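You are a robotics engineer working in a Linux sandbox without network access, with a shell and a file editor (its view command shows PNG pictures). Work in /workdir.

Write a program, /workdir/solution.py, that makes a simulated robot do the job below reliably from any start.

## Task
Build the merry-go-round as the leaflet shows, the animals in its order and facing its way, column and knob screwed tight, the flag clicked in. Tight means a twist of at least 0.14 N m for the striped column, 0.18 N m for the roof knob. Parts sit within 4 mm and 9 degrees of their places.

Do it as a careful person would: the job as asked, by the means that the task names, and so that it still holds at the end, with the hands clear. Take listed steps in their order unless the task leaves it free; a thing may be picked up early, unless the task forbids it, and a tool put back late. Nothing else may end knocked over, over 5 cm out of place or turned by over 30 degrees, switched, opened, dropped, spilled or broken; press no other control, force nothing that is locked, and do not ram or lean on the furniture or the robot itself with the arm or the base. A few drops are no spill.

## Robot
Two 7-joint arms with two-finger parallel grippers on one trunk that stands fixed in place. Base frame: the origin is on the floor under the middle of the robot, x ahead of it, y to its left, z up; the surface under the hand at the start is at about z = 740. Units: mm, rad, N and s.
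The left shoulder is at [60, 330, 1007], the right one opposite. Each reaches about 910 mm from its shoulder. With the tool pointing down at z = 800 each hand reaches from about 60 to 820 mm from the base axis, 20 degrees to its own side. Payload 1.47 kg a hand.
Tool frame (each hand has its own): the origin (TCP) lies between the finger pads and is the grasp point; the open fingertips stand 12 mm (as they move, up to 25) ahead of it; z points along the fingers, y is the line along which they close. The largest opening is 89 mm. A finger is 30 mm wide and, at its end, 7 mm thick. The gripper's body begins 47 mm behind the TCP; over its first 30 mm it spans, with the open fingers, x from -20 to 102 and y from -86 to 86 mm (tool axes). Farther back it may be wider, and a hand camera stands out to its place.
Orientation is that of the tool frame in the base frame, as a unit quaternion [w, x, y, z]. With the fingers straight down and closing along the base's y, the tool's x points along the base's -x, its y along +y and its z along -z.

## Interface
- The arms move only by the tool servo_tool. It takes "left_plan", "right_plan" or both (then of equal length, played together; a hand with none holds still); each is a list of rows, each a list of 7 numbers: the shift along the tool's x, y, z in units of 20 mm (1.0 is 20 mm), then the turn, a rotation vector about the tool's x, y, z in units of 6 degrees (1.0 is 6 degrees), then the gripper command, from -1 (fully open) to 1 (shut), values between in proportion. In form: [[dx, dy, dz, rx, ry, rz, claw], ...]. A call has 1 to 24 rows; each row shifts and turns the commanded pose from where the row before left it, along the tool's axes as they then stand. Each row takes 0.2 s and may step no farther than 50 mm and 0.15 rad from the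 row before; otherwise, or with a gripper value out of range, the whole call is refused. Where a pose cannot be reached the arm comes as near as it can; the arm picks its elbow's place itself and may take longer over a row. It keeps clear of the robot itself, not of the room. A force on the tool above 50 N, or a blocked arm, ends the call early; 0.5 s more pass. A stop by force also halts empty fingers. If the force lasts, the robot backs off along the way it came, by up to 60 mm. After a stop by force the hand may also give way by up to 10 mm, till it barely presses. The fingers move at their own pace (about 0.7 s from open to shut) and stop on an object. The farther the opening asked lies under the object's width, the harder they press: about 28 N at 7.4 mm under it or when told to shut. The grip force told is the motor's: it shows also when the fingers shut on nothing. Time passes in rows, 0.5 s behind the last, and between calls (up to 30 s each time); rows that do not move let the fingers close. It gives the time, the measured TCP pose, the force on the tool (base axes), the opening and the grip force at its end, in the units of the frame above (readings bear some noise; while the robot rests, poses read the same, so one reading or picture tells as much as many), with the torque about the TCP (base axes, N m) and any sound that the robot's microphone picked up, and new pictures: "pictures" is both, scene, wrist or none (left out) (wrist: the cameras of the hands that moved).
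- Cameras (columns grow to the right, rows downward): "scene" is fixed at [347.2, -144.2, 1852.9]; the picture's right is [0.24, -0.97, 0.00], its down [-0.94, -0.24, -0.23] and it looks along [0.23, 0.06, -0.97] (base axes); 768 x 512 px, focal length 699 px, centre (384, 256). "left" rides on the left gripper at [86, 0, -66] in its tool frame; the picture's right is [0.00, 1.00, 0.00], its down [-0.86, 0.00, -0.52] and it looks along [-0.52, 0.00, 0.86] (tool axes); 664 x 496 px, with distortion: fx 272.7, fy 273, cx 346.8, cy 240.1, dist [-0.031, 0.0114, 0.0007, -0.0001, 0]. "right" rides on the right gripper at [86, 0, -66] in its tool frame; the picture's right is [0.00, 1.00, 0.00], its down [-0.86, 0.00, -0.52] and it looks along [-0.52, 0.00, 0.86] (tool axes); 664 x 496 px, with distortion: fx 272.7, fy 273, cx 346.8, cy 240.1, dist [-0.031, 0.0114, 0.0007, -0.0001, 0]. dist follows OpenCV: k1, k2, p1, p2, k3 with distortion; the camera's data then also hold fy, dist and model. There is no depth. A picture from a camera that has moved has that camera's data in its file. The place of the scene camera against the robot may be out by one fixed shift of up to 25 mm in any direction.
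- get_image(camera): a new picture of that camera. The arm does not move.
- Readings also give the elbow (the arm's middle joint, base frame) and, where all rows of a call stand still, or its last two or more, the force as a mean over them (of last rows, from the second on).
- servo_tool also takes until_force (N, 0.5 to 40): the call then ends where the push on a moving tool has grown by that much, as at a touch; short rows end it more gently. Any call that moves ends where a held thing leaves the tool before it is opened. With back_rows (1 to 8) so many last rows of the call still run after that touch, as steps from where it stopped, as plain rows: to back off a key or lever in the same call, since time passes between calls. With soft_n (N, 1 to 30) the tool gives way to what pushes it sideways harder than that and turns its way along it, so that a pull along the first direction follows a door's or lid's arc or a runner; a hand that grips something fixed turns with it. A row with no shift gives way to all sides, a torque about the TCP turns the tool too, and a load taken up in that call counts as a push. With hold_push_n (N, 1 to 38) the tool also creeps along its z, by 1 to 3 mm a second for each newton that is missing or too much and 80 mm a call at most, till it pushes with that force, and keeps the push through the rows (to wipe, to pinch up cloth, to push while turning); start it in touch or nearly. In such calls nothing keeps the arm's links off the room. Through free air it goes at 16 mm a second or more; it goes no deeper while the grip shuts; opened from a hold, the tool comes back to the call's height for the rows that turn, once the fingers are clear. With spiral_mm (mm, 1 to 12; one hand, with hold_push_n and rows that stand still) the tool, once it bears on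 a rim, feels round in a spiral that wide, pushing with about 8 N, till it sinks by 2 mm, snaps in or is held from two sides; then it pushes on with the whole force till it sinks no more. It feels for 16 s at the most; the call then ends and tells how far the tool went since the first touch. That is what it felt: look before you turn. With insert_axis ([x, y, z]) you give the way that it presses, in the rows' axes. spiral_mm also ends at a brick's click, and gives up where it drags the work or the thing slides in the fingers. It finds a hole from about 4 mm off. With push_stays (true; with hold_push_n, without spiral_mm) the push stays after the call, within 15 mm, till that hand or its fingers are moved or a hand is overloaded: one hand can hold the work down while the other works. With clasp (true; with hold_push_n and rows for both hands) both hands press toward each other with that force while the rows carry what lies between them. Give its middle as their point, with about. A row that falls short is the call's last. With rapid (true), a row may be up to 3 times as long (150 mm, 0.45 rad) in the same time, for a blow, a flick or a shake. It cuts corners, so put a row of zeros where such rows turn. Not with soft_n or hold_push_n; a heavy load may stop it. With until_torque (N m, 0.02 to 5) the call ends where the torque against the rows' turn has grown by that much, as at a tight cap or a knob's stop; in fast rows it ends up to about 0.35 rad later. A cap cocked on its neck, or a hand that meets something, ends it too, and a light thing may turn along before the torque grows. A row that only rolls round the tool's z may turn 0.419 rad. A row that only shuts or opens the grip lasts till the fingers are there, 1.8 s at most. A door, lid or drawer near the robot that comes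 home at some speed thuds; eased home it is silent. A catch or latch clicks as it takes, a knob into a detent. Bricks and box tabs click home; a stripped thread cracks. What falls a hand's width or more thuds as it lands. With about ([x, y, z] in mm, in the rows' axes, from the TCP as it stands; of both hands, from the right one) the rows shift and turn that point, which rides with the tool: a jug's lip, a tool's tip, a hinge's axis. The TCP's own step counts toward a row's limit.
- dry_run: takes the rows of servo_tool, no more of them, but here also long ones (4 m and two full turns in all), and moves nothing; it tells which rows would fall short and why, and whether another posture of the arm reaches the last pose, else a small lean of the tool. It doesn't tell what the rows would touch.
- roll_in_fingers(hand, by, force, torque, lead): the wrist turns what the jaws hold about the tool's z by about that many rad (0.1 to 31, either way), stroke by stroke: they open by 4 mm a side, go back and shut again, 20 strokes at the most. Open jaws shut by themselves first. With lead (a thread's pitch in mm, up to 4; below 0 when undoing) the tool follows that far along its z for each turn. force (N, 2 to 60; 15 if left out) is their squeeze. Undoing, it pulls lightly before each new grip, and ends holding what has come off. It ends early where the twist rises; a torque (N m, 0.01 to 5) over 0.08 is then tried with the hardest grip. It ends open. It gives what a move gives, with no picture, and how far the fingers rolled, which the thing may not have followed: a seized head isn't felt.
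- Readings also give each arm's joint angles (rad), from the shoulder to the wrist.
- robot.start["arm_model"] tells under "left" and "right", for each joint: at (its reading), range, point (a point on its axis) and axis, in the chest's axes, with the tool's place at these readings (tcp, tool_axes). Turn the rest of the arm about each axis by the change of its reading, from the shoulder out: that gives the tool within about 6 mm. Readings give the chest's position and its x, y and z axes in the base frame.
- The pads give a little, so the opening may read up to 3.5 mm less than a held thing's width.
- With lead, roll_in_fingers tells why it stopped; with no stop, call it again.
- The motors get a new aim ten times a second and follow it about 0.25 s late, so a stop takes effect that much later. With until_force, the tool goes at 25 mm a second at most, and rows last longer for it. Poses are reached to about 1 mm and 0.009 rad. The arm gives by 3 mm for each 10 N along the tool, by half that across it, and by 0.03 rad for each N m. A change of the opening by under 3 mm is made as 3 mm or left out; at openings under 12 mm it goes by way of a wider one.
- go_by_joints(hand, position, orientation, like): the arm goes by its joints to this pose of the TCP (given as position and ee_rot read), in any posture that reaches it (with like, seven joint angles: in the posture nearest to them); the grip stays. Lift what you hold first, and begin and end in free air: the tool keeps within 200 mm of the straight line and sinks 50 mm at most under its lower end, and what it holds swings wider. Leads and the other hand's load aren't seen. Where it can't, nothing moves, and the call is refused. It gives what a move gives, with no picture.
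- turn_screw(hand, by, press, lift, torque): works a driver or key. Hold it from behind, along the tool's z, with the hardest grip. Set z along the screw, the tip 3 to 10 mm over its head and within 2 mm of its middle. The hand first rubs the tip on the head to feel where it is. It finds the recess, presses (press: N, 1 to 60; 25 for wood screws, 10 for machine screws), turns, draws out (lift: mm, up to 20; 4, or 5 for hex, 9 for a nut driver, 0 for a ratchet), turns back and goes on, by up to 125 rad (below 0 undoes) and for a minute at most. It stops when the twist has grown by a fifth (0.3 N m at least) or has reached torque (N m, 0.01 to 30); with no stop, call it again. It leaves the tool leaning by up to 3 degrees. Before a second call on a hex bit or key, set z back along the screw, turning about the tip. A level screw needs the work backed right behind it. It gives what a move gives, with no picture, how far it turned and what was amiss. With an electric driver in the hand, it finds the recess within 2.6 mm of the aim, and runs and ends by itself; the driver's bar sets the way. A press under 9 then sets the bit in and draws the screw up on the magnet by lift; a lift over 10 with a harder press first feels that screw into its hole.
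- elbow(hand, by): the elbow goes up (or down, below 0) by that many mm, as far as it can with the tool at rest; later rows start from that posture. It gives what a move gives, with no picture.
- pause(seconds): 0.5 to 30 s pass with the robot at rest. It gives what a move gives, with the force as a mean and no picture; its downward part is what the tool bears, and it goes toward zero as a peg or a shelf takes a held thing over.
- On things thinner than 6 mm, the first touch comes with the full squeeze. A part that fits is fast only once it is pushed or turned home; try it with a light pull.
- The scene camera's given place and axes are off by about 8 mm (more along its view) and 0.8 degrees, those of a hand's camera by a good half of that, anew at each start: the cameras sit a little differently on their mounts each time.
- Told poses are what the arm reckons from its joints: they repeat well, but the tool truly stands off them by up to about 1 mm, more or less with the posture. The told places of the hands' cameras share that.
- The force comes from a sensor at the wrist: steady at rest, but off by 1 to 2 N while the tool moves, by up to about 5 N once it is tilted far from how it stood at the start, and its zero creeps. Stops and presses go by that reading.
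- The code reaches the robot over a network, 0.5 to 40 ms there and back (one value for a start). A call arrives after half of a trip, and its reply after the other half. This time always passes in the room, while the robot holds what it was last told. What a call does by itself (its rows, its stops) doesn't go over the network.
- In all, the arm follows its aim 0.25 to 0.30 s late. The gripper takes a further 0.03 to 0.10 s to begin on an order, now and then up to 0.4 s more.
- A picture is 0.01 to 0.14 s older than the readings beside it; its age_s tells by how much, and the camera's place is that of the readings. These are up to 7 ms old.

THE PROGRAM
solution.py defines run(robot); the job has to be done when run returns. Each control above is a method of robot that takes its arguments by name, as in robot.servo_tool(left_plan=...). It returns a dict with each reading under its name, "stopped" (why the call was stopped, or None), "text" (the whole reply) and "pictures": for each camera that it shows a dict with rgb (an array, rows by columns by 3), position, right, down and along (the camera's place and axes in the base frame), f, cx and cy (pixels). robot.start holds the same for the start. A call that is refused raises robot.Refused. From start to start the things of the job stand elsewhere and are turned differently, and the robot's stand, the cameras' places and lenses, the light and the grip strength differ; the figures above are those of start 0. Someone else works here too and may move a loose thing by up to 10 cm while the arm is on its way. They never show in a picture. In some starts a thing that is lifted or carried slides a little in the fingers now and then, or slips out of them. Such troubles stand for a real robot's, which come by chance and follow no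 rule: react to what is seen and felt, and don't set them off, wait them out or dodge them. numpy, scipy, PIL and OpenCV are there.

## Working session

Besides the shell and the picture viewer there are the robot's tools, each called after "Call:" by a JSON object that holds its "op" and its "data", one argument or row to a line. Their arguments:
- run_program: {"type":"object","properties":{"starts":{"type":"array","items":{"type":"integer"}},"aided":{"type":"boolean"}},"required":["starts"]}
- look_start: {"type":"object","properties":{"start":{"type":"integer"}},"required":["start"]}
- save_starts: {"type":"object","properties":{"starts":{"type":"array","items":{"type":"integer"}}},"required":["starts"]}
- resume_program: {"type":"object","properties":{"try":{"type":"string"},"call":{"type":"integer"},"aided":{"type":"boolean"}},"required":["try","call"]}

Start 0 reads:
time: 0.0
left_position: [429.5, 172.2, 1064.5]
left_ee_rot: [0.0, 0.001, 1.0, 0.0]
left_contact_force: [0.0, 0.0, 0.0]
left_torque: [0.0, 0.0, 0.0]
left_finger_gap: 88.7
left_grasp_force: 0.0
left_joint angles: [0.688, -0.272, -0.244, 2.033, -0.066, 1.374, -2.679]
left_elbow: [44.8, 359.0, 1303.0]
right_position: [439.8, -145.4, 1004.5]
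right_ee_rot: [0.0, 0.001, 1.0, 0.0]
right_contact_force: [0.0, 0.0, 0.0]
right_torque: [0.0, 0.0, 0.0]
right_finger_gap: 88.7
right_grasp_force: 0.1
right_joint angles: [1.456, -0.305, -0.901, 2.119, -0.253, 1.227, -2.475]
right_elbow: [94.0, -390.8, 1296.1]
chest position: [-0.2, 0.0, 1007.0]
chest axes: [[1.0, -0.0002, 0.0], [0.0002, 1.0, 0.0], [0.0, 0.0, 1.0]]
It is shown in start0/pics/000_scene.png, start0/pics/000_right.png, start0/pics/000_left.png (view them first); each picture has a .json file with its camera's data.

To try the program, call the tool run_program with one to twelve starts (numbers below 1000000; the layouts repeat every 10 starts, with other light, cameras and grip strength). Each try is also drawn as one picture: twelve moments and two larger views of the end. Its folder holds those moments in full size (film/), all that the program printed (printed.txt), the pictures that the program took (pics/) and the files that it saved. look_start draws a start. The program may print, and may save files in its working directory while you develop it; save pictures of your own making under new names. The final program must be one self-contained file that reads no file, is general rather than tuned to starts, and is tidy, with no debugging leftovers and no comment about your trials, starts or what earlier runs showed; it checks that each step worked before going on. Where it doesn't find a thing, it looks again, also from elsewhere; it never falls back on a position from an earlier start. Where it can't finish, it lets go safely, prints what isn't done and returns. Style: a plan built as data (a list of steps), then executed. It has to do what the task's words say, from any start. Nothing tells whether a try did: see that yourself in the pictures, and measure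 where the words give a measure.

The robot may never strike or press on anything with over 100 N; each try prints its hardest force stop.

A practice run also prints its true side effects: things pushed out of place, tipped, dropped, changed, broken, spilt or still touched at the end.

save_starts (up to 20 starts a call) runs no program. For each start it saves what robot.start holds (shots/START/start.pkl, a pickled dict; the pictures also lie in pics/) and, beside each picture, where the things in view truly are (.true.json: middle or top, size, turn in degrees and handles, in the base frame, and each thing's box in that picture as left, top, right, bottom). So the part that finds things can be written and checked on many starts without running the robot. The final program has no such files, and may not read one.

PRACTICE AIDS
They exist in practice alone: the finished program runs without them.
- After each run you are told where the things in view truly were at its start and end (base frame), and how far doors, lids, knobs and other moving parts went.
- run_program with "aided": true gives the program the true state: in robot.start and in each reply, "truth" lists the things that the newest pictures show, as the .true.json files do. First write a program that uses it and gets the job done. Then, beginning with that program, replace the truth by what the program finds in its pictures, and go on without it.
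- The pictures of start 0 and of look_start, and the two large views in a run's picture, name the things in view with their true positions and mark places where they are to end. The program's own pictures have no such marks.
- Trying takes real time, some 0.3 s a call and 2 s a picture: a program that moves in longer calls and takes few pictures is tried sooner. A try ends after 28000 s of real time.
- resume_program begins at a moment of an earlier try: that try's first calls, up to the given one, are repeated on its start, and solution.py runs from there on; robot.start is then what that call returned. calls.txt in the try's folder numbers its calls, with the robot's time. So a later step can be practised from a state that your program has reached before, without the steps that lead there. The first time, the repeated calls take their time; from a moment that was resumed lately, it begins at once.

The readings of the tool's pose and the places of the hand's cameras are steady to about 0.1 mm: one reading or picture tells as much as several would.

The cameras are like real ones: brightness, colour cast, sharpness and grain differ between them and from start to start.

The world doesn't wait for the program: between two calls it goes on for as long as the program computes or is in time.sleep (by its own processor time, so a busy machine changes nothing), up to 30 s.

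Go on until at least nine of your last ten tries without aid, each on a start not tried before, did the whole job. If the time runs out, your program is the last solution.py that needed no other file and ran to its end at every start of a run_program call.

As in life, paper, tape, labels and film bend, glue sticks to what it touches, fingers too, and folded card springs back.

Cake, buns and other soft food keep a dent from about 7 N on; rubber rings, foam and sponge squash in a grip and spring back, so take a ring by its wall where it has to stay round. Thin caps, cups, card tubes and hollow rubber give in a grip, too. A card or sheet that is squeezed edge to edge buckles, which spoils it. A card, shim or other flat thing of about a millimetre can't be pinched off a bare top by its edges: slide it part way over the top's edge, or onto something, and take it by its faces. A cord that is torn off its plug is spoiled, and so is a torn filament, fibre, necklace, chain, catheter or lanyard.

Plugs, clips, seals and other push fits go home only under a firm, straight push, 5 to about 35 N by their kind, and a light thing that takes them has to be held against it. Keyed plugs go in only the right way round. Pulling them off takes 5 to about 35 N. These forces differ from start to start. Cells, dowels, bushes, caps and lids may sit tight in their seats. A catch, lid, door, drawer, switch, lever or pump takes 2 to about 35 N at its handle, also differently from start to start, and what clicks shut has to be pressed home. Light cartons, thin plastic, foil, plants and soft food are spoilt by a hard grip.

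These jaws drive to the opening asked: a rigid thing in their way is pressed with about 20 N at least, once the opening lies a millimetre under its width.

```bash
cd /workdir; ls -laR . | head -50; for f in start0/pics/*.json; do echo $f; cat $f; echo; done; nproc; free -g; python3 -c "import numpy, scipy, cv2, PIL; print(numpy.__version__, scipy.__version__, cv2.__version__, PIL.__version__)"; python3 --version
```

```text
.:
total 16
drwxr-xr-x  4 agent agent 4096 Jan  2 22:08 .
drwxr-xr-x 22 root  root  4096 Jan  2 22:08 ..
drwxr-xr-x  2 agent agent 4096 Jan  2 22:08 pics
drwxr-xr-x  3 agent agent 4096 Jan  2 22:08 start0

./pics:
total 8
drwxr-xr-x 2 agent agent 4096 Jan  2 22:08 .
drwxr-xr-x 4 agent agent 4096 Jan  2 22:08 ..

./start0:
total 12
drwxr-xr-x 3 agent agent 4096 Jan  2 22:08 .
drwxr-xr-x 4 agent agent 4096 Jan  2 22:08 ..
drwxr-xr-x 2 agent agent 4096 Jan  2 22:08 pics

./start0/pics:
total 1400
drwxr-xr-x 2 agent agent   4096 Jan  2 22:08 .
drwxr-xr-x 3 agent agent   4096 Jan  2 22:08 ..
-rw-r--r-- 1 agent agent    271 Jan  1  1970 000_left.json
-rw-r--r-- 1 agent agent 372565 Jan  1  1970 000_left.png
-rw-r--r-- 1 agent agent    272 Jan  1  1970 000_right.json
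-rw-r--r-- 1 agent agent 453686 Jan  1  1970 000_right.png
-rw-r--r-- 1 agent agent    197 Jan  1  1970 000_scene.json
-rw-r--r-- 1 agent agent 583154 Jan  1  1970 000_scene.png
start0/pics/000_left.json
{"position": [343.5, 171.6, 1130.6], "right": [0.002, 1.0, 0.0007], "down": [0.8556, -0.0021, 0.5175], "along": [0.5175, -0.0004, -0.8556], "f": 272.7, "cx": 346.8, "cy": 240.1, "fy": 273.0, "dist": [-0.031, 0.0114, 0.0007, -0.0001, 0], "model": "radial", "age_s": 0.016}
start0/pics/000_right.json
{"position": [354.2, -145.3, 1070.4], "right": [0.002, 1.0, 0.0005], "down": [0.8555, -0.0021, 0.5179], "along": [0.5179, -0.0006, -0.8555], "f": 272.7, "cx": 346.8, "cy": 240.1, "fy": 273.0, "dist": [-0.031, 0.0114, 0.0007, -0.0001, 0], "model": "radial", "age_s": 0.046}
start0/pics/000_scene.json
{"position": [347.2, -144.2, 1852.9], "right": [0.2433, -0.9699, 0.0], "down": [-0.9432, -0.2366, -0.2333], "along": [0.2263, 0.0568, -0.9724], "f": 699.2, "cx": 384.0, "cy": 256.0, "age_s": 0.045}
2
               total        used        free      shared  buff/cache   available
Mem:               3           0           3           0           0           3
Swap:              0           0           0
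2.3.5 1.16.1 4.12.0 12.3.0
Python 3.13.15
```

View /workdir/start0/pics/000_scene.png

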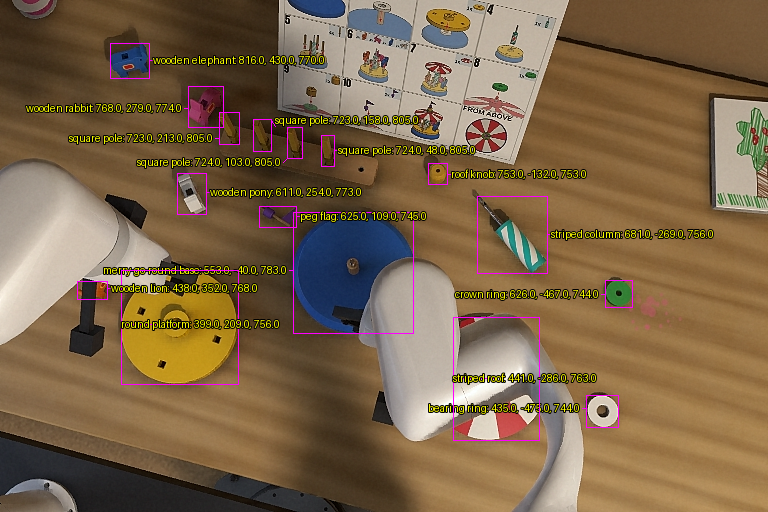

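View /workdir/start0/pics/000_right.png

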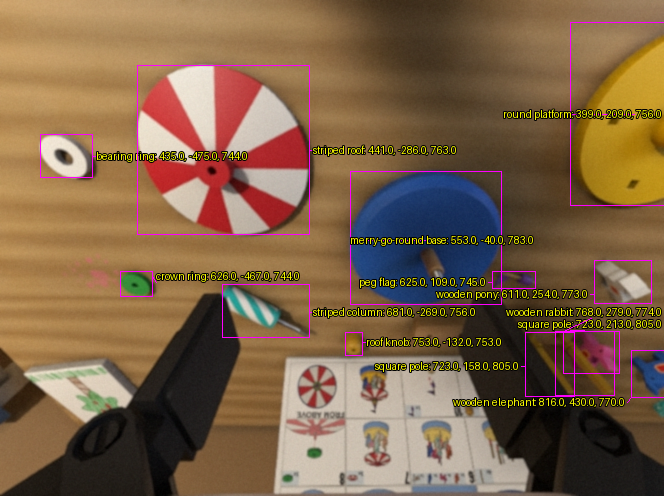

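View /workdir/start0/pics/000_left.png

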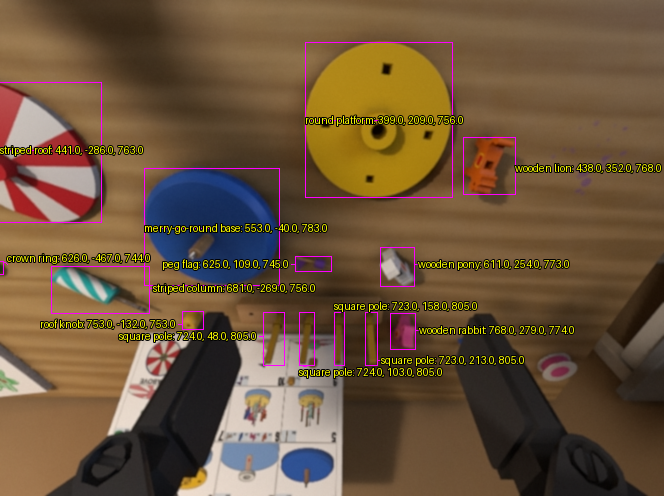

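Call:
{"op": "save_starts", "data": {
  "starts": [0,1,2,3,4,5,6,7,8,9]
}}

```text
shots/0: start.pkl, pics/000_scene.true.json, pics/000_right.true.json, pics/000_left.true.json
shots/1: start.pkl, pics/000_scene.true.json, pics/000_right.true.json, pics/000_left.true.json
shots/2: start.pkl, pics/000_scene.true.json, pics/000_right.true.json, pics/000_left.true.json
shots/3: start.pkl, pics/000_scene.true.json, pics/000_right.true.json, pics/000_left.true.json
shots/4: start.pkl, pics/000_scene.true.json, pics/000_right.true.json, pics/000_left.true.json
shots/5: start.pkl, pics/000_scene.true.json, pics/000_right.true.json, pics/000_left.true.json
shots/6: start.pkl, pics/000_scene.true.json, pics/000_right.true.json, pics/000_left.true.json
shots/7: start.pkl, pics/000_scene.true.json, pics/000_right.true.json, pics/000_left.true.json
shots/8: start.pkl, pics/000_scene.true.json, pics/000_right.true.json, pics/000_left.true.json
shots/9: start.pkl, pics/000_scene.true.json, pics/000_right.true.json, pics/000_left.true.json
```

Call:
{"op": "look_start", "data": {
  "start": 1
}}

```text
time: 0.0
left_position: [431.5, 167.2, 1042.9]
left_ee_rot: [0.0, 0.0, 1.0, 0.0]
left_contact_force: [0.0, 0.0, 0.0]
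left_torque: [0.0, 0.0, 0.0]
left_finger_gap: 88.8
left_grasp_force: 0.0
left_joint angles: [0.693, -0.258, -0.248, 2.082, -0.065, 1.311, -2.672]
left_elbow: [48.9, 355.9, 1303.0]
right_position: [371.5, -123.0, 1075.2]
right_ee_rot: [0.0, 0.0, 1.0, 0.0]
right_contact_force: [0.0, 0.0, 0.0]
right_torque: [0.0, 0.0, 0.0]
right_finger_gap: 88.8
right_grasp_force: 0.1
right_joint angles: [1.073, -0.391, -0.394, 2.082, -0.148, 1.424, -2.414]
right_elbow: [46.1, -397.9, 1296.1]
chest position: [0.1, -0.2, 1007.0]
chest axes: [[1.0, -0.0002, 0.0], [0.0002, 1.0, 0.0], [0.0, 0.0, 1.0]]
pictures: runs/002_start1/pics/000_scene.png, runs/002_start1/pics/000_right.png, runs/002_start1/pics/000_left.png
```

```bash
cd /workdir; ls -R shots/0 runs; cat shots/0/pics/000_scene.true.json; echo; python3 -c "
import pickle
d=pickle.load(open('shots/0/start.pkl','rb'))
for k,v in d.items():
    if k=='pictures':
        for c,p in v.items(): print(c,{a:(b if a!='rgb' else b.shape) for a,b in p.items()})
    else: print(k, repr(v))
"
```

```text
runs:
002_start1

runs/002_start1:
pics

runs/002_start1/pics:
000_left.json
000_left.png
000_right.json
000_right.png
000_scene.json
000_scene.png

shots/0:
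pics
start.pkl

shots/0/pics:
000_left.json
000_left.png
000_left.true.json
000_right.json
000_right.png
000_right.true.json
000_scene.json
000_scene.png
000_scene.true.json
{"time_s": 0.0, "things": [{"name": "merry-go-round base", "centre": [553.0, -40.0, 783.0], "size": [200.0, 200.0, 87.0], "yaw": -96.0, "tilt": 0, "foot_top_z": [740.0, 826.0], "box": [293, 212, 413, 333]}, {"name": "bearing ring", "centre": [435.0, -475.0, 744.0], "size": [48.0, 48.0, 8.0], "yaw": 82.0, "tilt": 0, "foot_top_z": [740.0, 748.0], "box": [586, 395, 618, 427]}, {"name": "round platform", "centre": [399.0, 209.0, 756.0], "size": [182.0, 182.0, 33.0], "yaw": -96.0, "tilt": 0, "foot_top_z": [740.0, 773.0], "box": [121, 270, 238, 384]}, {"name": "square pole", "centre": [723.0, 213.0, 805.0], "size": [18.0, 18.0, 114.0], "yaw": -89.0, "tilt": 0, "foot_top_z": [748.0, 862.0], "box": [219, 112, 239, 144]}, {"name": "wooden pony", "centre": [611.0, 254.0, 773.0], "size": [74.0, 20.0, 66.0], "yaw": -140.0, "tilt": 0, "foot_top_z": [740.0, 806.0], "box": [177, 173, 206, 214]}, {"name": "square pole", "centre": [723.0, 158.0, 805.0], "size": [18.0, 18.0, 114.0], "yaw": -89.0, "tilt": 0, "foot_top_z": [748.0, 862.0], "box": [253, 119, 271, 151]}, {"name": "wooden elephant", "centre": [816.0, 430.0, 770.0], "size": [65.0, 20.0, 61.0], "yaw": -61.0, "tilt": 0, "foot_top_z": [740.0, 801.0], "box": [110, 43, 149, 78]}, {"name": "square pole", "centre": [724.0, 103.0, 805.0], "size": [18.0, 18.0, 114.0], "yaw": -89.0, "tilt": 0, "foot_top_z": [748.0, 862.0], "box": [287, 127, 302, 158]}, {"name": "wooden rabbit", "centre": [768.0, 279.0, 774.0], "size": [67.0, 20.0, 67.0], "yaw": 164.0, "tilt": 0, "foot_top_z": [740.0, 807.0], "box": [188, 86, 223, 127]}, {"name": "square pole", "centre": [724.0, 48.0,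 805.0], "size": [18.0, 18.0, 114.0], "yaw": -89.0, "tilt": 0, "foot_top_z": [748.0, 862.0], "box": [321, 135, 334, 166]}, {"name": "wooden lion", "centre": [438.0, 352.0, 768.0], "size": [72.0, 20.0, 57.0], "yaw": -11.0, "tilt": 0, "foot_top_z": [740.0, 797.0], "box": [77, 281, 107, 299]}, {"name": "striped roof", "centre": [441.0, -286.0, 763.0], "size": [192.0, 192.0, 46.0], "yaw": 84.0, "tilt": 0, "foot_top_z": [740.0, 786.0], "box": [453, 317, 539, 440]}, {"name": "crown ring", "centre": [626.0, -467.0, 744.0], "size": [42.0, 42.0, 8.0], "yaw": 79.0, "tilt": 0, "foot_top_z": [740.0, 748.0], "box": [605, 280, 632, 307]}, {"name": "striped column", "centre": [681.0, -269.0, 756.0], "size": [32.0, 32.0, 153.0], "yaw": 53.0, "tilt": 90, "foot_top_z": [740.0, 772.0], "box": [477, 196, 547, 273]}, {"name": "roof knob", "centre": [753.0, -132.0, 753.0], "size": [30.0, 30.0, 26.0], "yaw": -80.0, "tilt": 0, "foot_top_z": [740.0, 766.0], "box": [428, 163, 447, 184]}, {"name": "peg flag", "centre": [625.0, 109.0, 745.0], "size": [42.0, 16.0, 61.0], "yaw": -18.0, "tilt": 92, "foot_top_z": [733.0, 757.0], "box": [259, 206, 296, 227]}]}
stopped None
text 'time: 0.0\nleft_position: [429.5, 172.2, 1064.5]\nleft_ee_rot: [0.0, 0.001, 1.0, 0.0]\nleft_contact_force: [0.0, 0.0, 0.0]\nleft_torque: [0.0, 0.0, 0.0]\nleft_finger_gap: 88.7\nleft_grasp_force: 0.0\nleft_joint angles: [0.688, -0.272, -0.244, 2.033, -0.066, 1.374, -2.679]\nleft_elbow: [44.8, 359.0, 1303.0]\nright_position: [439.8, -145.4, 1004.5]\nright_ee_rot: [0.0, 0.001, 1.0, 0.0]\nright_contact_force: [0.0, 0.0, 0.0]\nright_torque: [0.0, 0.0, 0.0]\nright_finger_gap: 88.7\nright_grasp_force: 0.1\nright_joint angles: [1.456, -0.305, -0.901, 2.119, -0.253, 1.227, -2.475]\nright_elbow: [94.0, -390.8, 1296.1]\nchest position: [-0.2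, 0.0, 1007.0]\nchest axes: [[1.0, -0.0002, 0.0], [0.0002, 1.0, 0.0], [0.0, 0.0, 1.0]]'
time 0.0
left_position [429.5, 172.2, 1064.5]
left_ee_rot [0.0, 0.001, 1.0, 0.0]
left_contact_force [0.0, 0.0, 0.0]
left_torque [0.0, 0.0, 0.0]
left_finger_gap 88.7
left_grasp_force 0.0
left_joint angles [0.688, -0.272, -0.244, 2.033, -0.066, 1.374, -2.679]
left_elbow [44.8, 359.0, 1303.0]
right_position [439.8, -145.4, 1004.5]
right_ee_rot [0.0, 0.001, 1.0, 0.0]
right_contact_force [0.0, 0.0, 0.0]
right_torque [0.0, 0.0, 0.0]
right_finger_gap 88.7
right_grasp_force 0.1
right_joint angles [1.456, -0.305, -0.901, 2.119, -0.253, 1.227, -2.475]
right_elbow [94.0, -390.8, 1296.1]
chest position [-0.2, 0.0, 1007.0]
chest axes [[1.0, -0.0002, 0.0], [0.0002, 1.0, 0.0], [0.0, 0.0, 1.0]]
scene {'position': array([ 347.2, -144.2, 1852.9]), 'right': array([ 0.2433, -0.9699,  0.    ]), 'down': array([-0.9432, -0.2366, -0.2333]), 'along': array([ 0.2263,  0.0568, -0.9724]), 'f': 699.2, 'cx': 384.0, 'cy': 256.0, 'age_s': 0.045, 'rgb': (512, 768, 3)}
right {'position': array([ 354.2, -145.3, 1070.4]), 'right': array([2.e-03, 1.e+00, 5.e-04]), 'down': array([ 0.8555, -0.0021,  0.5179]), 'along': array([ 5.179e-01, -6.000e-04, -8.555e-01]), 'f': 272.7, 'cx': 346.8, 'cy': 240.1, 'fy': 273.0, 'dist': array([-0.031 ,  0.0114,  0.0007, -0.0001,  0.    ]), 'model': 'radial', 'age_s': 0.046, 'rgb': (496, 664, 3)}
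left {'position': array([ 343.5,  171.6, 1130.6]), 'right': array([2.e-03, 1.e+00, 7.e-04]), 'down': array([ 0.8556, -0.0021,  0.5175]), 'along': array([ 5.175e-01, -4.000e-04, -8.556e-01]), 'f': 272.7, 'cx': 346.8, 'cy': 240.1, 'fy': 273.0, 'dist': array([-0.031 ,  0.0114,  0.0007, -0.0001,  0.    ]), 'model': 'radial', 'age_s': 0.016, 'rgb': (496, 664, 3)}
arm_model {'left': {'at': [0.68749, -0.27157, -0.24504, 2.03296, -0.06667, 1.37288, -2.67873], 'range': [[-3.05433, 3.05433], [-2.02458, 2.05949], [-3.05433, 3.05433], [-0.05236, 3.15905], [-3.05433, 3.05433], [-1.65806, 3.10669], [-3.05433, 3.05433]], 'point': [[60.0, 330.0, 0.0], [60.0, 330.0, 0.0], [-0.8, 379.9, 282.3], [45.2, 358.6, 295.9], [361.4, 206.1, 304.4], [361.4, 206.1, 304.4], [429.4, 172.0, 207.4]], 'axis': [[0.0, 0.0, -1.0], [0.6346, 0.7729, 0.0], [0.2073, -0.1702, -0.9633], [0.435, 0.8981, -0.0651], [-0.8768, 0.4389, 0.1966], [0.4477, 0.8942, 0.0002], [-0.0001, -0.0002, 1.0]], 'slides': [False, False, False, False, False, False, False], 'tcp': [429.4, 172.1, 57.6], 'tool_axes': [[-1.0, 0.0012, -0.0001], [0.0012, 1.0, 0.0002], [0.0001, 0.0002, -1.0]]}, 'right': {'at': [1.45508, -0.30543, -0.90024, 2.11883, -0.25342, 1.22627, -2.4754], 'range': [[-3.05433, 3.05433], [-2.02458, 2.05949], [-3.05433, 3.05433], [-0.05236, 3.15905], [-3.05433, 3.05433], [-1.65806, 3.10669], [-3.05433, 3.05433]], 'point': [[60.0, -330.0, 0.0], [60.0, -330.0, 0.0], [49.8, -417.5, 279.4], [94.3, -391.4, 289.2], [379.9, -192.1, 244.3], [379.9, -192.1, 244.3], [439.8, -145.2, 147.4]], 'axis': [[0.0, 0.0, 1.0], [-0.9933, 0.1155, 0.0], [-0.0347, -0.2987, 0.9537], [-0.5309, 0.814, 0.2356], [0.7409, 0.5808, -0.3374], [-0.6171, 0.7869, -0.0005], [0.0007, -0.0001, -1.0]], 'slides': [False, False, False, False, False, False, False], 'tcp':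 [439.9, -145.2, -2.4], 'tool_axes': [[-1.0, 0.0012, -0.0007], [0.0012, 1.0, -0.0001], [0.0007, -0.0001, -1.0]]}}
```

View /workdir/runs/002_start1/pics/000_scene.png

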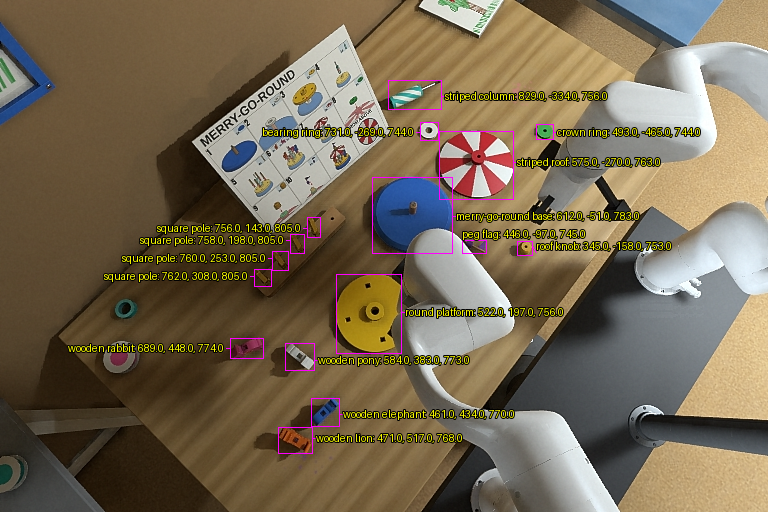

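```bash
cd /workdir; mkdir -p tmp; python3 -c "
import json,glob,pickle,cv2,numpy as np
for s in range(10):
    th={}
    L=[]
    for c in ['scene','left','right']:
        for t in json.load(open(f'shots/{s}/pics/000_{c}.true.json'))['things']:
            k=(t['name'],tuple(t['centre']))
            th.setdefault(k,[t,[]])[1].append(c[0])
    d=pickle.load(open(f'shots/{s}/start.pkl','rb'))
    p=d['pictures']['scene']
    print('== start',s,'cam',p['position'],p['along'],p['f'], 'L',d['left_position'],'R',d['right_position'], d['pictures']['left']['f'], d['pictures']['left']['cx'],d['pictures']['left']['dist'])
    for k in sorted(th):
        t,c=th[k]
        print('  %-22s'%t['name'],t['centre'],t['size'],'yaw',t['yaw'],'tilt',t['tilt'],t['foot_top_z'],''.join(c), {a:b for a,b in t.items() if a not in ('name','centre','size','yaw','tilt','foot_top_z','box')})
ims=[cv2.imread(f'shots/{s}/pics/000_scene.png') for s in range(10)]
cv2.imwrite('tmp/a.png',np.vstack([np.hstack(ims[0:2]),np.hstack(ims[2:4])]))
cv2.imwrite('tmp/b.png',np.vstack([np.hstack(ims[4:6]),np.hstack(ims[6:8]),np.hstack(ims[8:10])]))
"
```

```text
== start 0 cam [ 347.2 -144.2 1852.9] [ 0.2263  0.0568 -0.9724] 699.2 L [429.5, 172.2, 1064.5] R [439.8, -145.4, 1004.5] 272.7 346.8 [-0.031   0.0114  0.0007 -0.0001  0.    ]
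  bearing ring           [435.0, -475.0, 744.0] [48.0, 48.0, 8.0] yaw 82.0 tilt 0 [740.0, 748.0] slr {}
  crown ring             [626.0, -467.0, 744.0] [42.0, 42.0, 8.0] yaw 79.0 tilt 0 [740.0, 748.0] slr {}
  merry-go-round base    [553.0, -40.0, 783.0] [200.0, 200.0, 87.0] yaw -96.0 tilt 0 [740.0, 826.0] slr {}
  peg flag               [625.0, 109.0, 745.0] [42.0, 16.0, 61.0] yaw -18.0 tilt 92 [733.0, 757.0] slr {}
  roof knob              [753.0, -132.0, 753.0] [30.0, 30.0, 26.0] yaw -80.0 tilt 0 [740.0, 766.0] slr {}
  round platform         [399.0, 209.0, 756.0] [182.0, 182.0, 33.0] yaw -96.0 tilt 0 [740.0, 773.0] slr {}
  square pole            [723.0, 158.0, 805.0] [18.0, 18.0, 114.0] yaw -89.0 tilt 0 [748.0, 862.0] slr {}
  square pole            [723.0, 213.0, 805.0] [18.0, 18.0, 114.0] yaw -89.0 tilt 0 [748.0, 862.0] slr {}
  square pole            [724.0, 48.0, 805.0] [18.0, 18.0, 114.0] yaw -89.0 tilt 0 [748.0, 862.0] slr {}
  square pole            [724.0, 103.0, 805.0] [18.0, 18.0, 114.0] yaw -89.0 tilt 0 [748.0, 862.0] slr {}
  striped column         [681.0, -269.0, 756.0] [32.0, 32.0, 153.0] yaw 53.0 tilt 90 [740.0, 772.0] slr {}
  striped roof           [441.0, -286.0, 763.0] [192.0, 192.0, 46.0] yaw 84.0 tilt 0 [740.0, 786.0] slr {}
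  wooden elephant        [816.0, 430.0, 770.0] [65.0, 20.0, 61.0] yaw -61.0 tilt 0 [740.0, 801.0] slr {}
  wooden lion            [438.0, 352.0, 768.0] [72.0, 20.0, 57.0] yaw -11.0 tilt 0 [740.0, 797.0] slr {}
  wooden pony            [611.0, 254.0, 773.0] [74.0, 20.0, 66.0] yaw -140.0 tilt 0 [740.0, 806.0] slr {}
  wooden rabbit          [768.0, 279.0, 774.0] [67.0, 20.0, 67.0] yaw 164.0 tilt 0 [740.0, 807.0] slr {}
== start 1 cam [ 372.9  323.3 1835.8] [ 0.1949 -0.2316 -0.9531] 469.9 L [431.5, 167.2, 1042.9] R [371.5, -123.0, 1075.2] 272.7 346.8 [-0.031   0.0114  0.0007 -0.0001  0.    ]
  bearing ring           [731.0, -269.0, 744.0] [48.0, 48.0, 8.0] yaw -15.0 tilt 0 [740.0, 748.0] slr {}
  crown ring             [493.0, -465.0, 744.0] [42.0, 42.0, 8.0] yaw -113.0 tilt 0 [740.0, 748.0] slr {}
  merry-go-round base    [612.0, -51.0, 783.0] [200.0, 200.0, 87.0] yaw -90.0 tilt 0 [740.0, 826.0] slr {}
  peg flag               [446.0, -97.0, 745.0] [42.0, 16.0, 61.0] yaw -78.0 tilt 92 [733.0, 757.0] slr {}
  roof knob              [345.0, -158.0, 753.0] [30.0, 30.0, 26.0] yaw -177.0 tilt 0 [740.0, 766.0] slr {}
  round platform         [522.0, 197.0, 756.0] [182.0, 182.0, 33.0] yaw -34.0 tilt 0 [740.0, 773.0] slr {}
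  square pole            [756.0, 143.0, 805.0] [18.0, 18.0, 114.0] yaw -92.0 tilt 0 [748.0, 862.0] slr {}
  square pole            [758.0, 198.0, 805.0] [18.0, 18.0, 114.0] yaw -92.0 tilt 0 [748.0, 862.0] slr {}
  square pole            [760.0, 253.0, 805.0] [18.0, 18.0, 114.0] yaw -92.0 tilt 0 [748.0, 862.0] slr {}
  square pole            [762.0, 308.0, 805.0] [18.0, 18.0, 114.0] yaw -92.0 tilt 0 [748.0, 862.0] slr {}
  striped column         [829.0, -334.0, 756.0] [32.0, 32.0, 153.0] yaw -112.0 tilt 90 [740.0, 772.0] slr {}
  striped roof           [575.0, -270.0, 763.0] [192.0, 192.0, 46.0] yaw -90.0 tilt 0 [740.0, 786.0] slr {}
  wooden elephant        [461.0, 434.0, 770.0] [65.0, 20.0, 61.0] yaw -97.0 tilt 0 [740.0, 801.0] slr {}
  wooden lion            [471.0, 517.0, 768.0] [72.0, 20.0, 57.0] yaw 12.0 tilt 0 [740.0, 797.0] slr {}
  wooden pony            [584.0, 383.0, 773.0] [74.0, 20.0, 66.0] yaw -177.0 tilt 0 [740.0, 806.0] slr {}
  wooden rabbit          [689.0, 448.0, 774.0] [67.0, 20.0, 67.0] yaw 65.0 tilt 0 [740.0, 807.0] slr {}
== start 2 cam [ 133.   -14.2 2200.6] [ 0.2967 -0.0404 -0.9541] 703.4 L [432.8, 164.2, 1057.6] R [411.8, -211.1, 1096.7] 272.7 346.8 [-0.031   0.0114  0.0007 -0.0001  0.    ]
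  bearing ring           [397.0, -479.0, 744.0] [48.0, 48.0, 8.0] yaw -77.0 tilt 0 [740.0, 748.0] slr {}
  crown ring             [496.0, -504.0, 744.0] [42.0, 42.0, 8.0] yaw -100.0 tilt 0 [740.0, 748.0] slr {}
  merry-go-round base    [590.0, -30.0, 783.0] [200.0, 200.0, 87.0] yaw -90.0 tilt 0 [740.0, 826.0] slr {}
  peg flag               [610.0, -253.0, 745.0] [42.0, 16.0, 61.0] yaw -82.0 tilt 92 [733.0, 757.0] slr {}
  roof knob              [758.0, -280.0, 753.0] [30.0, 30.0, 26.0] yaw 30.0 tilt 0 [740.0, 766.0] slr {}
  round platform         [441.0, 199.0, 756.0] [182.0, 182.0, 33.0] yaw 76.0 tilt 0 [740.0, 773.0] slr {}
  square pole            [737.0, 344.0, 805.0] [18.0, 18.0, 114.0] yaw -86.0 tilt 0 [748.0, 862.0] slr {}
  square pole            [741.0, 290.0, 805.0] [18.0, 18.0, 114.0] yaw -86.0 tilt 0 [748.0, 862.0] slr {}
  square pole            [745.0, 235.0, 805.0] [18.0, 18.0, 114.0] yaw -86.0 tilt 0 [748.0, 862.0] slr {}
  square pole            [748.0, 180.0, 805.0] [18.0, 18.0, 114.0] yaw -86.0 tilt 0 [748.0, 862.0] slr {}
  striped column         [720.0, -510.0, 756.0] [32.0, 32.0, 153.0] yaw 16.0 tilt 90 [740.0, 772.0] slr {}
  striped roof           [455.0, -274.0, 763.0] [192.0, 192.0, 46.0] yaw -113.0 tilt 0 [740.0, 786.0] slr {}
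  wooden elephant        [455.0, 372.0, 770.0] [65.0, 20.0, 61.0] yaw -151.0 tilt 0 [740.0, 801.0] slr {}
  wooden lion            [642.0, 118.0, 768.0] [72.0, 20.0, 57.0] yaw -161.0 tilt 0 [740.0, 797.0] slr {}
  wooden pony            [339.0, 419.0, 773.0] [74.0, 20.0, 66.0] yaw 170.0 tilt 0 [740.0, 806.0] slr {}
  wooden rabbit          [624.0, 416.0, 774.0] [67.0, 20.0, 67.0] yaw -179.0 tilt 0 [740.0, 807.0] slr {}
== start 3 cam [ 205.5  -69.  2186. ] [ 0.2361 -0.0543 -0.9702] 703.4 L [371.7, 123.3, 1094.4] R [431.8, -165.9, 1026.5] 272.7 346.8 [-0.031   0.0114  0.0007 -0.0001  0.    ]
  bearing ring           [631.0, -487.0, 744.0] [48.0, 48.0, 8.0] yaw 123.0 tilt 0 [740.0, 748.0] slr {}
  crown ring             [589.0, -580.0, 744.0] [42.0, 42.0, 8.0] yaw 97.0 tilt 0 [740.0, 748.0] slr {}
  merry-go-round base    [588.0, -67.0, 783.0] [200.0, 200.0, 87.0] yaw -87.0 tilt 0 [740.0, 826.0] slr {}
  peg flag               [433.0, -76.0, 745.0] [42.0, 16.0, 61.0] yaw -55.0 tilt 92 [733.0, 757.0] slr {}
  roof knob              [759.0, -222.0, 753.0] [30.0, 30.0, 26.0] yaw 41.0 tilt 0 [740.0, 766.0] slr {}
  round platform         [558.0, 169.0, 756.0] [182.0, 182.0, 33.0] yaw 88.0 tilt 0 [740.0, 773.0] slr {}
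  square pole            [735.0, 95.0, 805.0] [18.0, 18.0, 114.0] yaw -90.0 tilt 0 [748.0, 862.0] slr {}
  square pole            [735.0, 150.0, 805.0] [18.0, 18.0, 114.0] yaw -90.0 tilt 0 [748.0, 862.0] slr {}
  square pole            [735.0, 205.0, 805.0] [18.0, 18.0, 114.0] yaw -90.0 tilt 0 [748.0, 862.0] slr {}
  square pole            [735.0, 260.0, 805.0] [18.0, 18.0, 114.0] yaw -90.0 tilt 0 [748.0, 862.0] slr {}
  striped column         [442.0, -221.0, 756.0] [32.0, 32.0, 153.0] yaw -83.0 tilt 90 [740.0, 772.0] slr {}
  striped roof           [596.0, -323.0, 763.0] [192.0, 192.0, 46.0] yaw -87.0 tilt 0 [740.0, 786.0] slr {}
  wooden elephant        [333.0, 335.0, 770.0] [65.0, 20.0, 61.0] yaw -3.0 tilt 0 [740.0, 801.0] slr {}
  wooden lion            [603.0, 361.0, 768.0] [72.0, 20.0, 57.0] yaw -39.0 tilt 0 [740.0, 797.0] slr {}
  wooden pony            [368.0, 246.0, 773.0] [74.0, 20.0, 66.0] yaw -116.0 tilt 0 [740.0, 806.0] slr {}
  wooden rabbit          [797.0, 339.0, 774.0] [67.0, 20.0, 67.0] yaw -94.0 tilt 0 [740.0, 807.0] slr {}
== start 4 cam [ 352.3 -193.9 1860.1] [ 0.2377  0.1134 -0.9647] 534.1 L [407.6, 219.0, 1079.2] R [441.8, -138.0, 999.7] 272.7 346.8 [-0.031   0.0114  0.0007 -0.0001  0.    ]
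  bearing ring           [523.0, -451.0, 744.0] [48.0, 48.0, 8.0] yaw 54.0 tilt 0 [740.0, 748.0] slr {}
  crown ring             [644.0, -510.0, 744.0] [42.0, 42.0, 8.0] yaw -20.0 tilt 0 [740.0, 748.0] slr {}
  merry-go-round base    [554.0, -33.0, 783.0] [200.0, 200.0, 87.0] yaw -85.0 tilt 0 [740.0, 826.0] slr {}
  peg flag               [742.0, -212.0, 745.0] [42.0, 16.0, 61.0] yaw 108.0 tilt 92 [733.0, 757.0] slr {}
  roof knob              [712.0, -341.0, 753.0] [30.0, 30.0, 26.0] yaw -92.0 tilt 0 [740.0, 766.0] slr {}
  round platform         [579.0, 196.0, 756.0] [182.0, 182.0, 33.0] yaw 2.0 tilt 0 [740.0, 773.0] slr {}
  square pole            [727.0, 189.0, 805.0] [18.0, 18.0, 114.0] yaw -95.0 tilt 0 [748.0, 862.0] slr {}
  square pole            [732.0, 244.0, 805.0] [18.0, 18.0, 114.0] yaw -95.0 tilt 0 [748.0, 862.0] slr {}
  square pole            [736.0, 299.0, 805.0] [18.0, 18.0, 114.0] yaw -95.0 tilt 0 [748.0, 862.0] slr {}
  square pole            [741.0, 353.0, 805.0] [18.0, 18.0, 114.0] yaw -95.0 tilt 0 [748.0, 862.0] slr {}
  striped column         [695.0, -129.0, 756.0] [32.0, 32.0, 153.0] yaw -89.0 tilt 90 [740.0, 772.0] slr {}
  striped roof           [516.0, -269.0, 763.0] [192.0, 192.0, 46.0] yaw -85.0 tilt 0 [740.0, 786.0] slr {}
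  wooden elephant        [403.0, 268.0, 770.0] [65.0, 20.0, 61.0] yaw 116.0 tilt 0 [740.0, 801.0] slr {}
  wooden lion            [623.0, 472.0, 768.0] [72.0, 20.0, 57.0] yaw -136.0 tilt 0 [740.0, 797.0] slr {}
  wooden pony            [474.0, 394.0, 773.0] [74.0, 20.0, 66.0] yaw -57.0 tilt 0 [740.0, 806.0] slr {}
  wooden rabbit          [380.0, 416.0, 774.0] [67.0, 20.0, 67.0] yaw -67.0 tilt 0 [740.0, 807.0] slr {}
== start 5 cam [ 245.4  317.7 2175.2] [ 0.2204 -0.2066 -0.9533] 703.4 L [461.2, 283.1, 997.4] R [445.8, -125.1, 999.0] 272.7 346.8 [-0.031   0.0114  0.0007 -0.0001  0.    ]
  bearing ring           [354.0, -335.0, 744.0] [48.0, 48.0, 8.0] yaw -97.0 tilt 0 [740.0, 748.0] slr {}
  crown ring             [429.0, -85.0, 744.0] [42.0, 42.0, 8.0] yaw 70.0 tilt 0 [740.0, 748.0] slr {}
  merry-go-round base    [590.0, -30.0, 783.0] [200.0, 200.0, 87.0] yaw -90.0 tilt 0 [740.0, 826.0] slr {}
  peg flag               [771.0, -238.0, 745.0] [42.0, 16.0, 61.0] yaw 157.0 tilt 92 [733.0, 757.0] slr {}
  roof knob              [728.0, -430.0, 753.0] [30.0, 30.0, 26.0] yaw 78.0 tilt 0 [740.0, 766.0] slr {}
  round platform         [570.0, 187.0, 756.0] [182.0, 182.0, 33.0] yaw -3.0 tilt 0 [740.0, 773.0] slr {}
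  square pole            [747.0, 135.0, 805.0] [18.0, 18.0, 114.0] yaw -92.0 tilt 0 [748.0, 862.0] slr {}
  square pole            [749.0, 190.0, 805.0] [18.0, 18.0, 114.0] yaw -92.0 tilt 0 [748.0, 862.0] slr {}
  square pole            [750.0, 245.0, 805.0] [18.0, 18.0, 114.0] yaw -92.0 tilt 0 [748.0, 862.0] slr {}
  square pole            [752.0, 300.0, 805.0] [18.0, 18.0, 114.0] yaw -92.0 tilt 0 [748.0, 862.0] slr {}
  striped column         [411.0, -396.0, 756.0] [32.0, 32.0, 153.0] yaw 120.0 tilt 90 [740.0, 772.0] slr {}
  striped roof           [599.0, -286.0, 763.0] [192.0, 192.0, 46.0] yaw -100.0 tilt 0 [740.0, 786.0] slr {}
  wooden elephant        [572.0, 476.0, 770.0] [65.0, 20.0, 61.0] yaw 58.0 tilt 0 [740.0, 801.0] slr {}
  wooden lion            [717.0, 413.0, 768.0] [72.0, 20.0, 57.0] yaw 101.0 tilt 0 [740.0, 797.0] slr {}
  wooden pony            [378.0, 306.0, 773.0] [74.0, 20.0, 66.0] yaw -96.0 tilt 0 [740.0, 806.0] slr {}
  wooden rabbit          [580.0, 374.0, 774.0] [67.0, 20.0, 67.0] yaw 179.0 tilt 0 [740.0, 807.0] slr {}
== start 6 cam [ 297.1   36.2 1961.3] [ 0.2044 -0.1103 -0.9726] 564.0 L [416.4, 201.9, 1075.8] R [418.4, -198.2, 1044.1] 272.7 346.8 [-0.031   0.0114  0.0007 -0.0001  0.    ]
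  bearing ring           [800.0, -312.0, 744.0] [48.0, 48.0, 8.0] yaw -166.0 tilt 0 [740.0, 748.0] slr {}
  crown ring             [380.0, -336.0, 744.0] [42.0, 42.0, 8.0] yaw 64.0 tilt 0 [740.0, 748.0] slr {}
  merry-go-round base    [517.0, -13.0, 783.0] [200.0, 200.0, 87.0] yaw 0.0 tilt 0 [740.0, 826.0] slr {}
  peg flag               [744.0, -133.0, 745.0] [42.0, 16.0, 61.0] yaw -40.0 tilt 92 [733.0, 757.0] slr {}
  roof knob              [713.0, -238.0, 753.0] [30.0, 30.0, 26.0] yaw 169.0 tilt 0 [740.0, 766.0] slr {}
  round platform         [419.0, 234.0, 756.0] [182.0, 182.0, 33.0] yaw 68.0 tilt 0 [740.0, 773.0] slr {}
  square pole            [736.0, 231.0, 805.0] [18.0, 18.0, 114.0] yaw -87.0 tilt 0 [748.0, 862.0] slr {}
  square pole            [740.0, 176.0, 805.0] [18.0, 18.0, 114.0] yaw -87.0 tilt 0 [748.0, 862.0] slr {}
  square pole            [743.0, 121.0, 805.0] [18.0, 18.0, 114.0] yaw -87.0 tilt 0 [748.0, 862.0] slr {}
  square pole            [746.0, 66.0, 805.0] [18.0, 18.0, 114.0] yaw -87.0 tilt 0 [748.0, 862.0] slr {}
  striped column         [827.0, -462.0, 756.0] [32.0, 32.0, 153.0] yaw 10.0 tilt 90 [740.0, 772.0] slr {}
  striped roof           [550.0, -263.0, 763.0] [192.0, 192.0, 46.0] yaw -110.0 tilt 0 [740.0, 786.0] slr {}
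  wooden elephant        [560.0, 418.0, 770.0] [65.0, 20.0, 61.0] yaw -122.0 tilt 0 [740.0, 801.0] slr {}
  wooden lion            [716.0, 326.0, 768.0] [72.0, 20.0, 57.0] yaw -29.0 tilt 0 [740.0, 797.0] slr {}
  wooden pony            [480.0, 455.0, 773.0] [74.0, 20.0, 66.0] yaw 100.0 tilt 0 [740.0, 806.0] slr {}
  wooden rabbit          [665.0, 144.0, 774.0] [67.0, 20.0, 67.0] yaw 108.0 tilt 0 [740.0, 807.0] slr {}
== start 7 cam [ 214.2  166.7 2179.6] [ 0.2609 -0.1977 -0.9449] 670.9 L [432.3, 165.1, 1018.2] R [418.0, -198.7, 1031.0] 272.7 346.8 [-0.031   0.0114  0.0007 -0.0001  0.    ]
  bearing ring           [714.0, -581.0, 744.0] [48.0, 48.0, 8.0] yaw 17.0 tilt 0 [740.0, 748.0] slr {}
  crown ring             [830.0, -412.0, 744.0] [42.0, 42.0, 8.0] yaw -84.0 tilt 0 [740.0, 748.0] slr {}
  merry-go-round base    [623.0, -166.0, 783.0] [200.0, 200.0, 87.0] yaw -98.0 tilt 0 [740.0, 826.0] slr {}
  peg flag               [673.0, 160.0, 745.0] [42.0, 16.0, 61.0] yaw 123.0 tilt 92 [733.0, 757.0] slr {}
  roof knob              [401.0, -231.0, 753.0] [30.0, 30.0, 26.0] yaw 14.0 tilt 0 [740.0, 766.0] slr {}
  round platform         [482.0, 76.0, 756.0] [182.0, 182.0, 33.0] yaw 171.0 tilt 0 [740.0, 773.0] slr {}
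  square pole            [723.0, 55.0, 805.0] [18.0, 18.0, 114.0] yaw -98.0 tilt 0 [748.0, 862.0] slr {}
  square pole            [731.0, 110.0, 805.0] [18.0, 18.0, 114.0] yaw -98.0 tilt 0 [748.0, 862.0] slr {}
  square pole            [738.0, 164.0, 805.0] [18.0, 18.0, 114.0] yaw -98.0 tilt 0 [748.0, 862.0] slr {}
  square pole            [746.0, 219.0, 805.0] [18.0, 18.0, 114.0] yaw -98.0 tilt 0 [748.0, 862.0] slr {}
  striped column         [638.0, -449.0, 756.0] [32.0, 32.0, 153.0] yaw -94.0 tilt 90 [740.0, 772.0] slr {}
  striped roof           [424.0, -479.0, 763.0] [192.0, 192.0, 46.0] yaw 169.0 tilt 0 [740.0, 786.0] slr {}
  wooden elephant        [637.0, 323.0, 770.0] [65.0, 20.0, 61.0] yaw -20.0 tilt 0 [740.0, 801.0] slr {}
  wooden lion            [405.0, 242.0, 768.0] [72.0, 20.0, 57.0] yaw -119.0 tilt 0 [740.0, 797.0] slr {}
  wooden pony            [824.0, 214.0, 773.0] [74.0, 20.0, 66.0] yaw 69.0 tilt 0 [740.0, 806.0] slr {}
  wooden rabbit          [486.0, 386.0, 774.0] [67.0, 20.0, 67.0] yaw -135.0 tilt 0 [740.0, 807.0] slr {}
== start 8 cam [ 343.7  305.8 1856.4] [ 0.2089 -0.2846 -0.9356] 526.6 L [437.7, 150.3, 1039.3] R [443.0, -133.7, 1060.0] 272.7 346.8 [-0.031   0.0114  0.0007 -0.0001  0.    ]
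  bearing ring           [755.0, -482.0, 744.0] [48.0, 48.0, 8.0] yaw 51.0 tilt 0 [740.0, 748.0] slr {}
  crown ring             [573.0, -452.0, 744.0] [42.0, 42.0, 8.0] yaw 40.0 tilt 0 [740.0, 748.0] slr {}
  merry-go-round base    [580.0, -52.0, 783.0] [200.0, 200.0, 87.0] yaw 93.0 tilt 0 [740.0, 826.0] slr {}
  peg flag               [728.0, -66.0, 745.0] [42.0, 16.0, 61.0] yaw 162.0 tilt 92 [733.0, 757.0] slr {}
  roof knob              [747.0, -205.0, 753.0] [30.0, 30.0, 26.0] yaw -67.0 tilt 0 [740.0, 766.0] slr {}
  round platform         [599.0, 216.0, 756.0] [182.0, 182.0, 33.0] yaw -83.0 tilt 0 [740.0, 773.0] slr {}
  square pole            [747.0, 194.0, 805.0] [18.0, 18.0, 114.0] yaw -92.0 tilt 0 [748.0, 862.0] slr {}
  square pole            [749.0, 249.0, 805.0] [18.0, 18.0, 114.0] yaw -92.0 tilt 0 [748.0, 862.0] slr {}
  square pole            [751.0, 304.0, 805.0] [18.0, 18.0, 114.0] yaw -92.0 tilt 0 [748.0, 862.0] slr {}
  square pole            [753.0, 359.0, 805.0] [18.0, 18.0, 114.0] yaw -92.0 tilt 0 [748.0, 862.0] slr {}
  striped column         [394.0, -428.0, 756.0] [32.0, 32.0, 153.0] yaw 4.0 tilt 90 [740.0, 772.0] slr {}
  striped roof           [555.0, -289.0, 763.0] [192.0, 192.0, 46.0] yaw -91.0 tilt 0 [740.0, 786.0] slr {}
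  wooden elephant        [359.0, 178.0, 770.0] [65.0, 20.0, 61.0] yaw 129.0 tilt 0 [740.0, 801.0] slr {}
  wooden lion            [774.0, 472.0, 768.0] [72.0, 20.0, 57.0] yaw 111.0 tilt 0 [740.0, 797.0] slr {}
  wooden pony            [517.0, 407.0, 773.0] [74.0, 20.0, 66.0] yaw 148.0 tilt 0 [740.0, 806.0] slr {}
  wooden rabbit          [603.0, 418.0, 774.0] [67.0, 20.0, 67.0] yaw -123.0 tilt 0 [740.0, 807.0] slr {}
== start 9 cam [ 334.7  326.3 1867.2] [ 0.261  -0.1747 -0.9494] 470.2 L [391.3, 248.4, 1084.0] R [452.5, -95.5, 1024.8] 272.7 346.8 [-0.031   0.0114  0.0007 -0.0001  0.    ]
  bearing ring           [748.0, -104.0, 744.0] [48.0, 48.0, 8.0] yaw 43.0 tilt 0 [740.0, 748.0] slr {}
  crown ring             [742.0, -423.0, 744.0] [42.0, 42.0, 8.0] yaw -91.0 tilt 0 [740.0, 748.0] slr {}
  merry-go-round base    [530.0, 76.0, 783.0] [200.0, 200.0, 87.0] yaw -71.0 tilt 0 [740.0, 826.0] slr {}
  peg flag               [650.0, 321.0, 745.0] [42.0, 16.0, 61.0] yaw 158.0 tilt 92 [733.0, 757.0] slr {}
  roof knob              [531.0, -114.0, 753.0] [30.0, 30.0, 26.0] yaw -163.0 tilt 0 [740.0, 766.0] slr {}
  round platform         [448.0, 370.0, 756.0] [182.0, 182.0, 33.0] yaw -98.0 tilt 0 [740.0, 773.0] slr {}
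  square pole            [762.0, 250.0, 805.0] [18.0, 18.0, 114.0] yaw -91.0 tilt 0 [748.0, 862.0] slr {}
  square pole            [763.0, 305.0, 805.0] [18.0, 18.0, 114.0] yaw -91.0 tilt 0 [748.0, 862.0] slr {}
  square pole            [764.0, 360.0, 805.0] [18.0, 18.0, 114.0] yaw -91.0 tilt 0 [748.0, 862.0] slr {}
  square pole            [765.0, 415.0, 805.0] [18.0, 18.0, 114.0] yaw -91.0 tilt 0 [748.0, 862.0] slr {}
  striped column         [730.0, 70.0, 756.0] [32.0, 32.0, 153.0] yaw -110.0 tilt 90 [740.0, 772.0] slr {}
  striped roof           [539.0, -305.0, 763.0] [192.0, 192.0, 46.0] yaw -78.0 tilt 0 [740.0, 786.0] slr {}
  wooden elephant        [667.0, 456.0, 770.0] [65.0, 20.0, 61.0] yaw 7.0 tilt 0 [740.0, 801.0] slr {}
  wooden lion            [398.0, 548.0, 768.0] [72.0, 20.0, 57.0] yaw 61.0 tilt 0 [740.0, 797.0] slr {}
  wooden pony            [816.0, 547.0, 773.0] [74.0, 20.0, 66.0] yaw -159.0 tilt 0 [740.0, 806.0] slr {}
  wooden rabbit          [514.0, 581.0, 774.0] [67.0, 20.0, 67.0] yaw 19.0 tilt 0 [740.0, 807.0] slr {}
```

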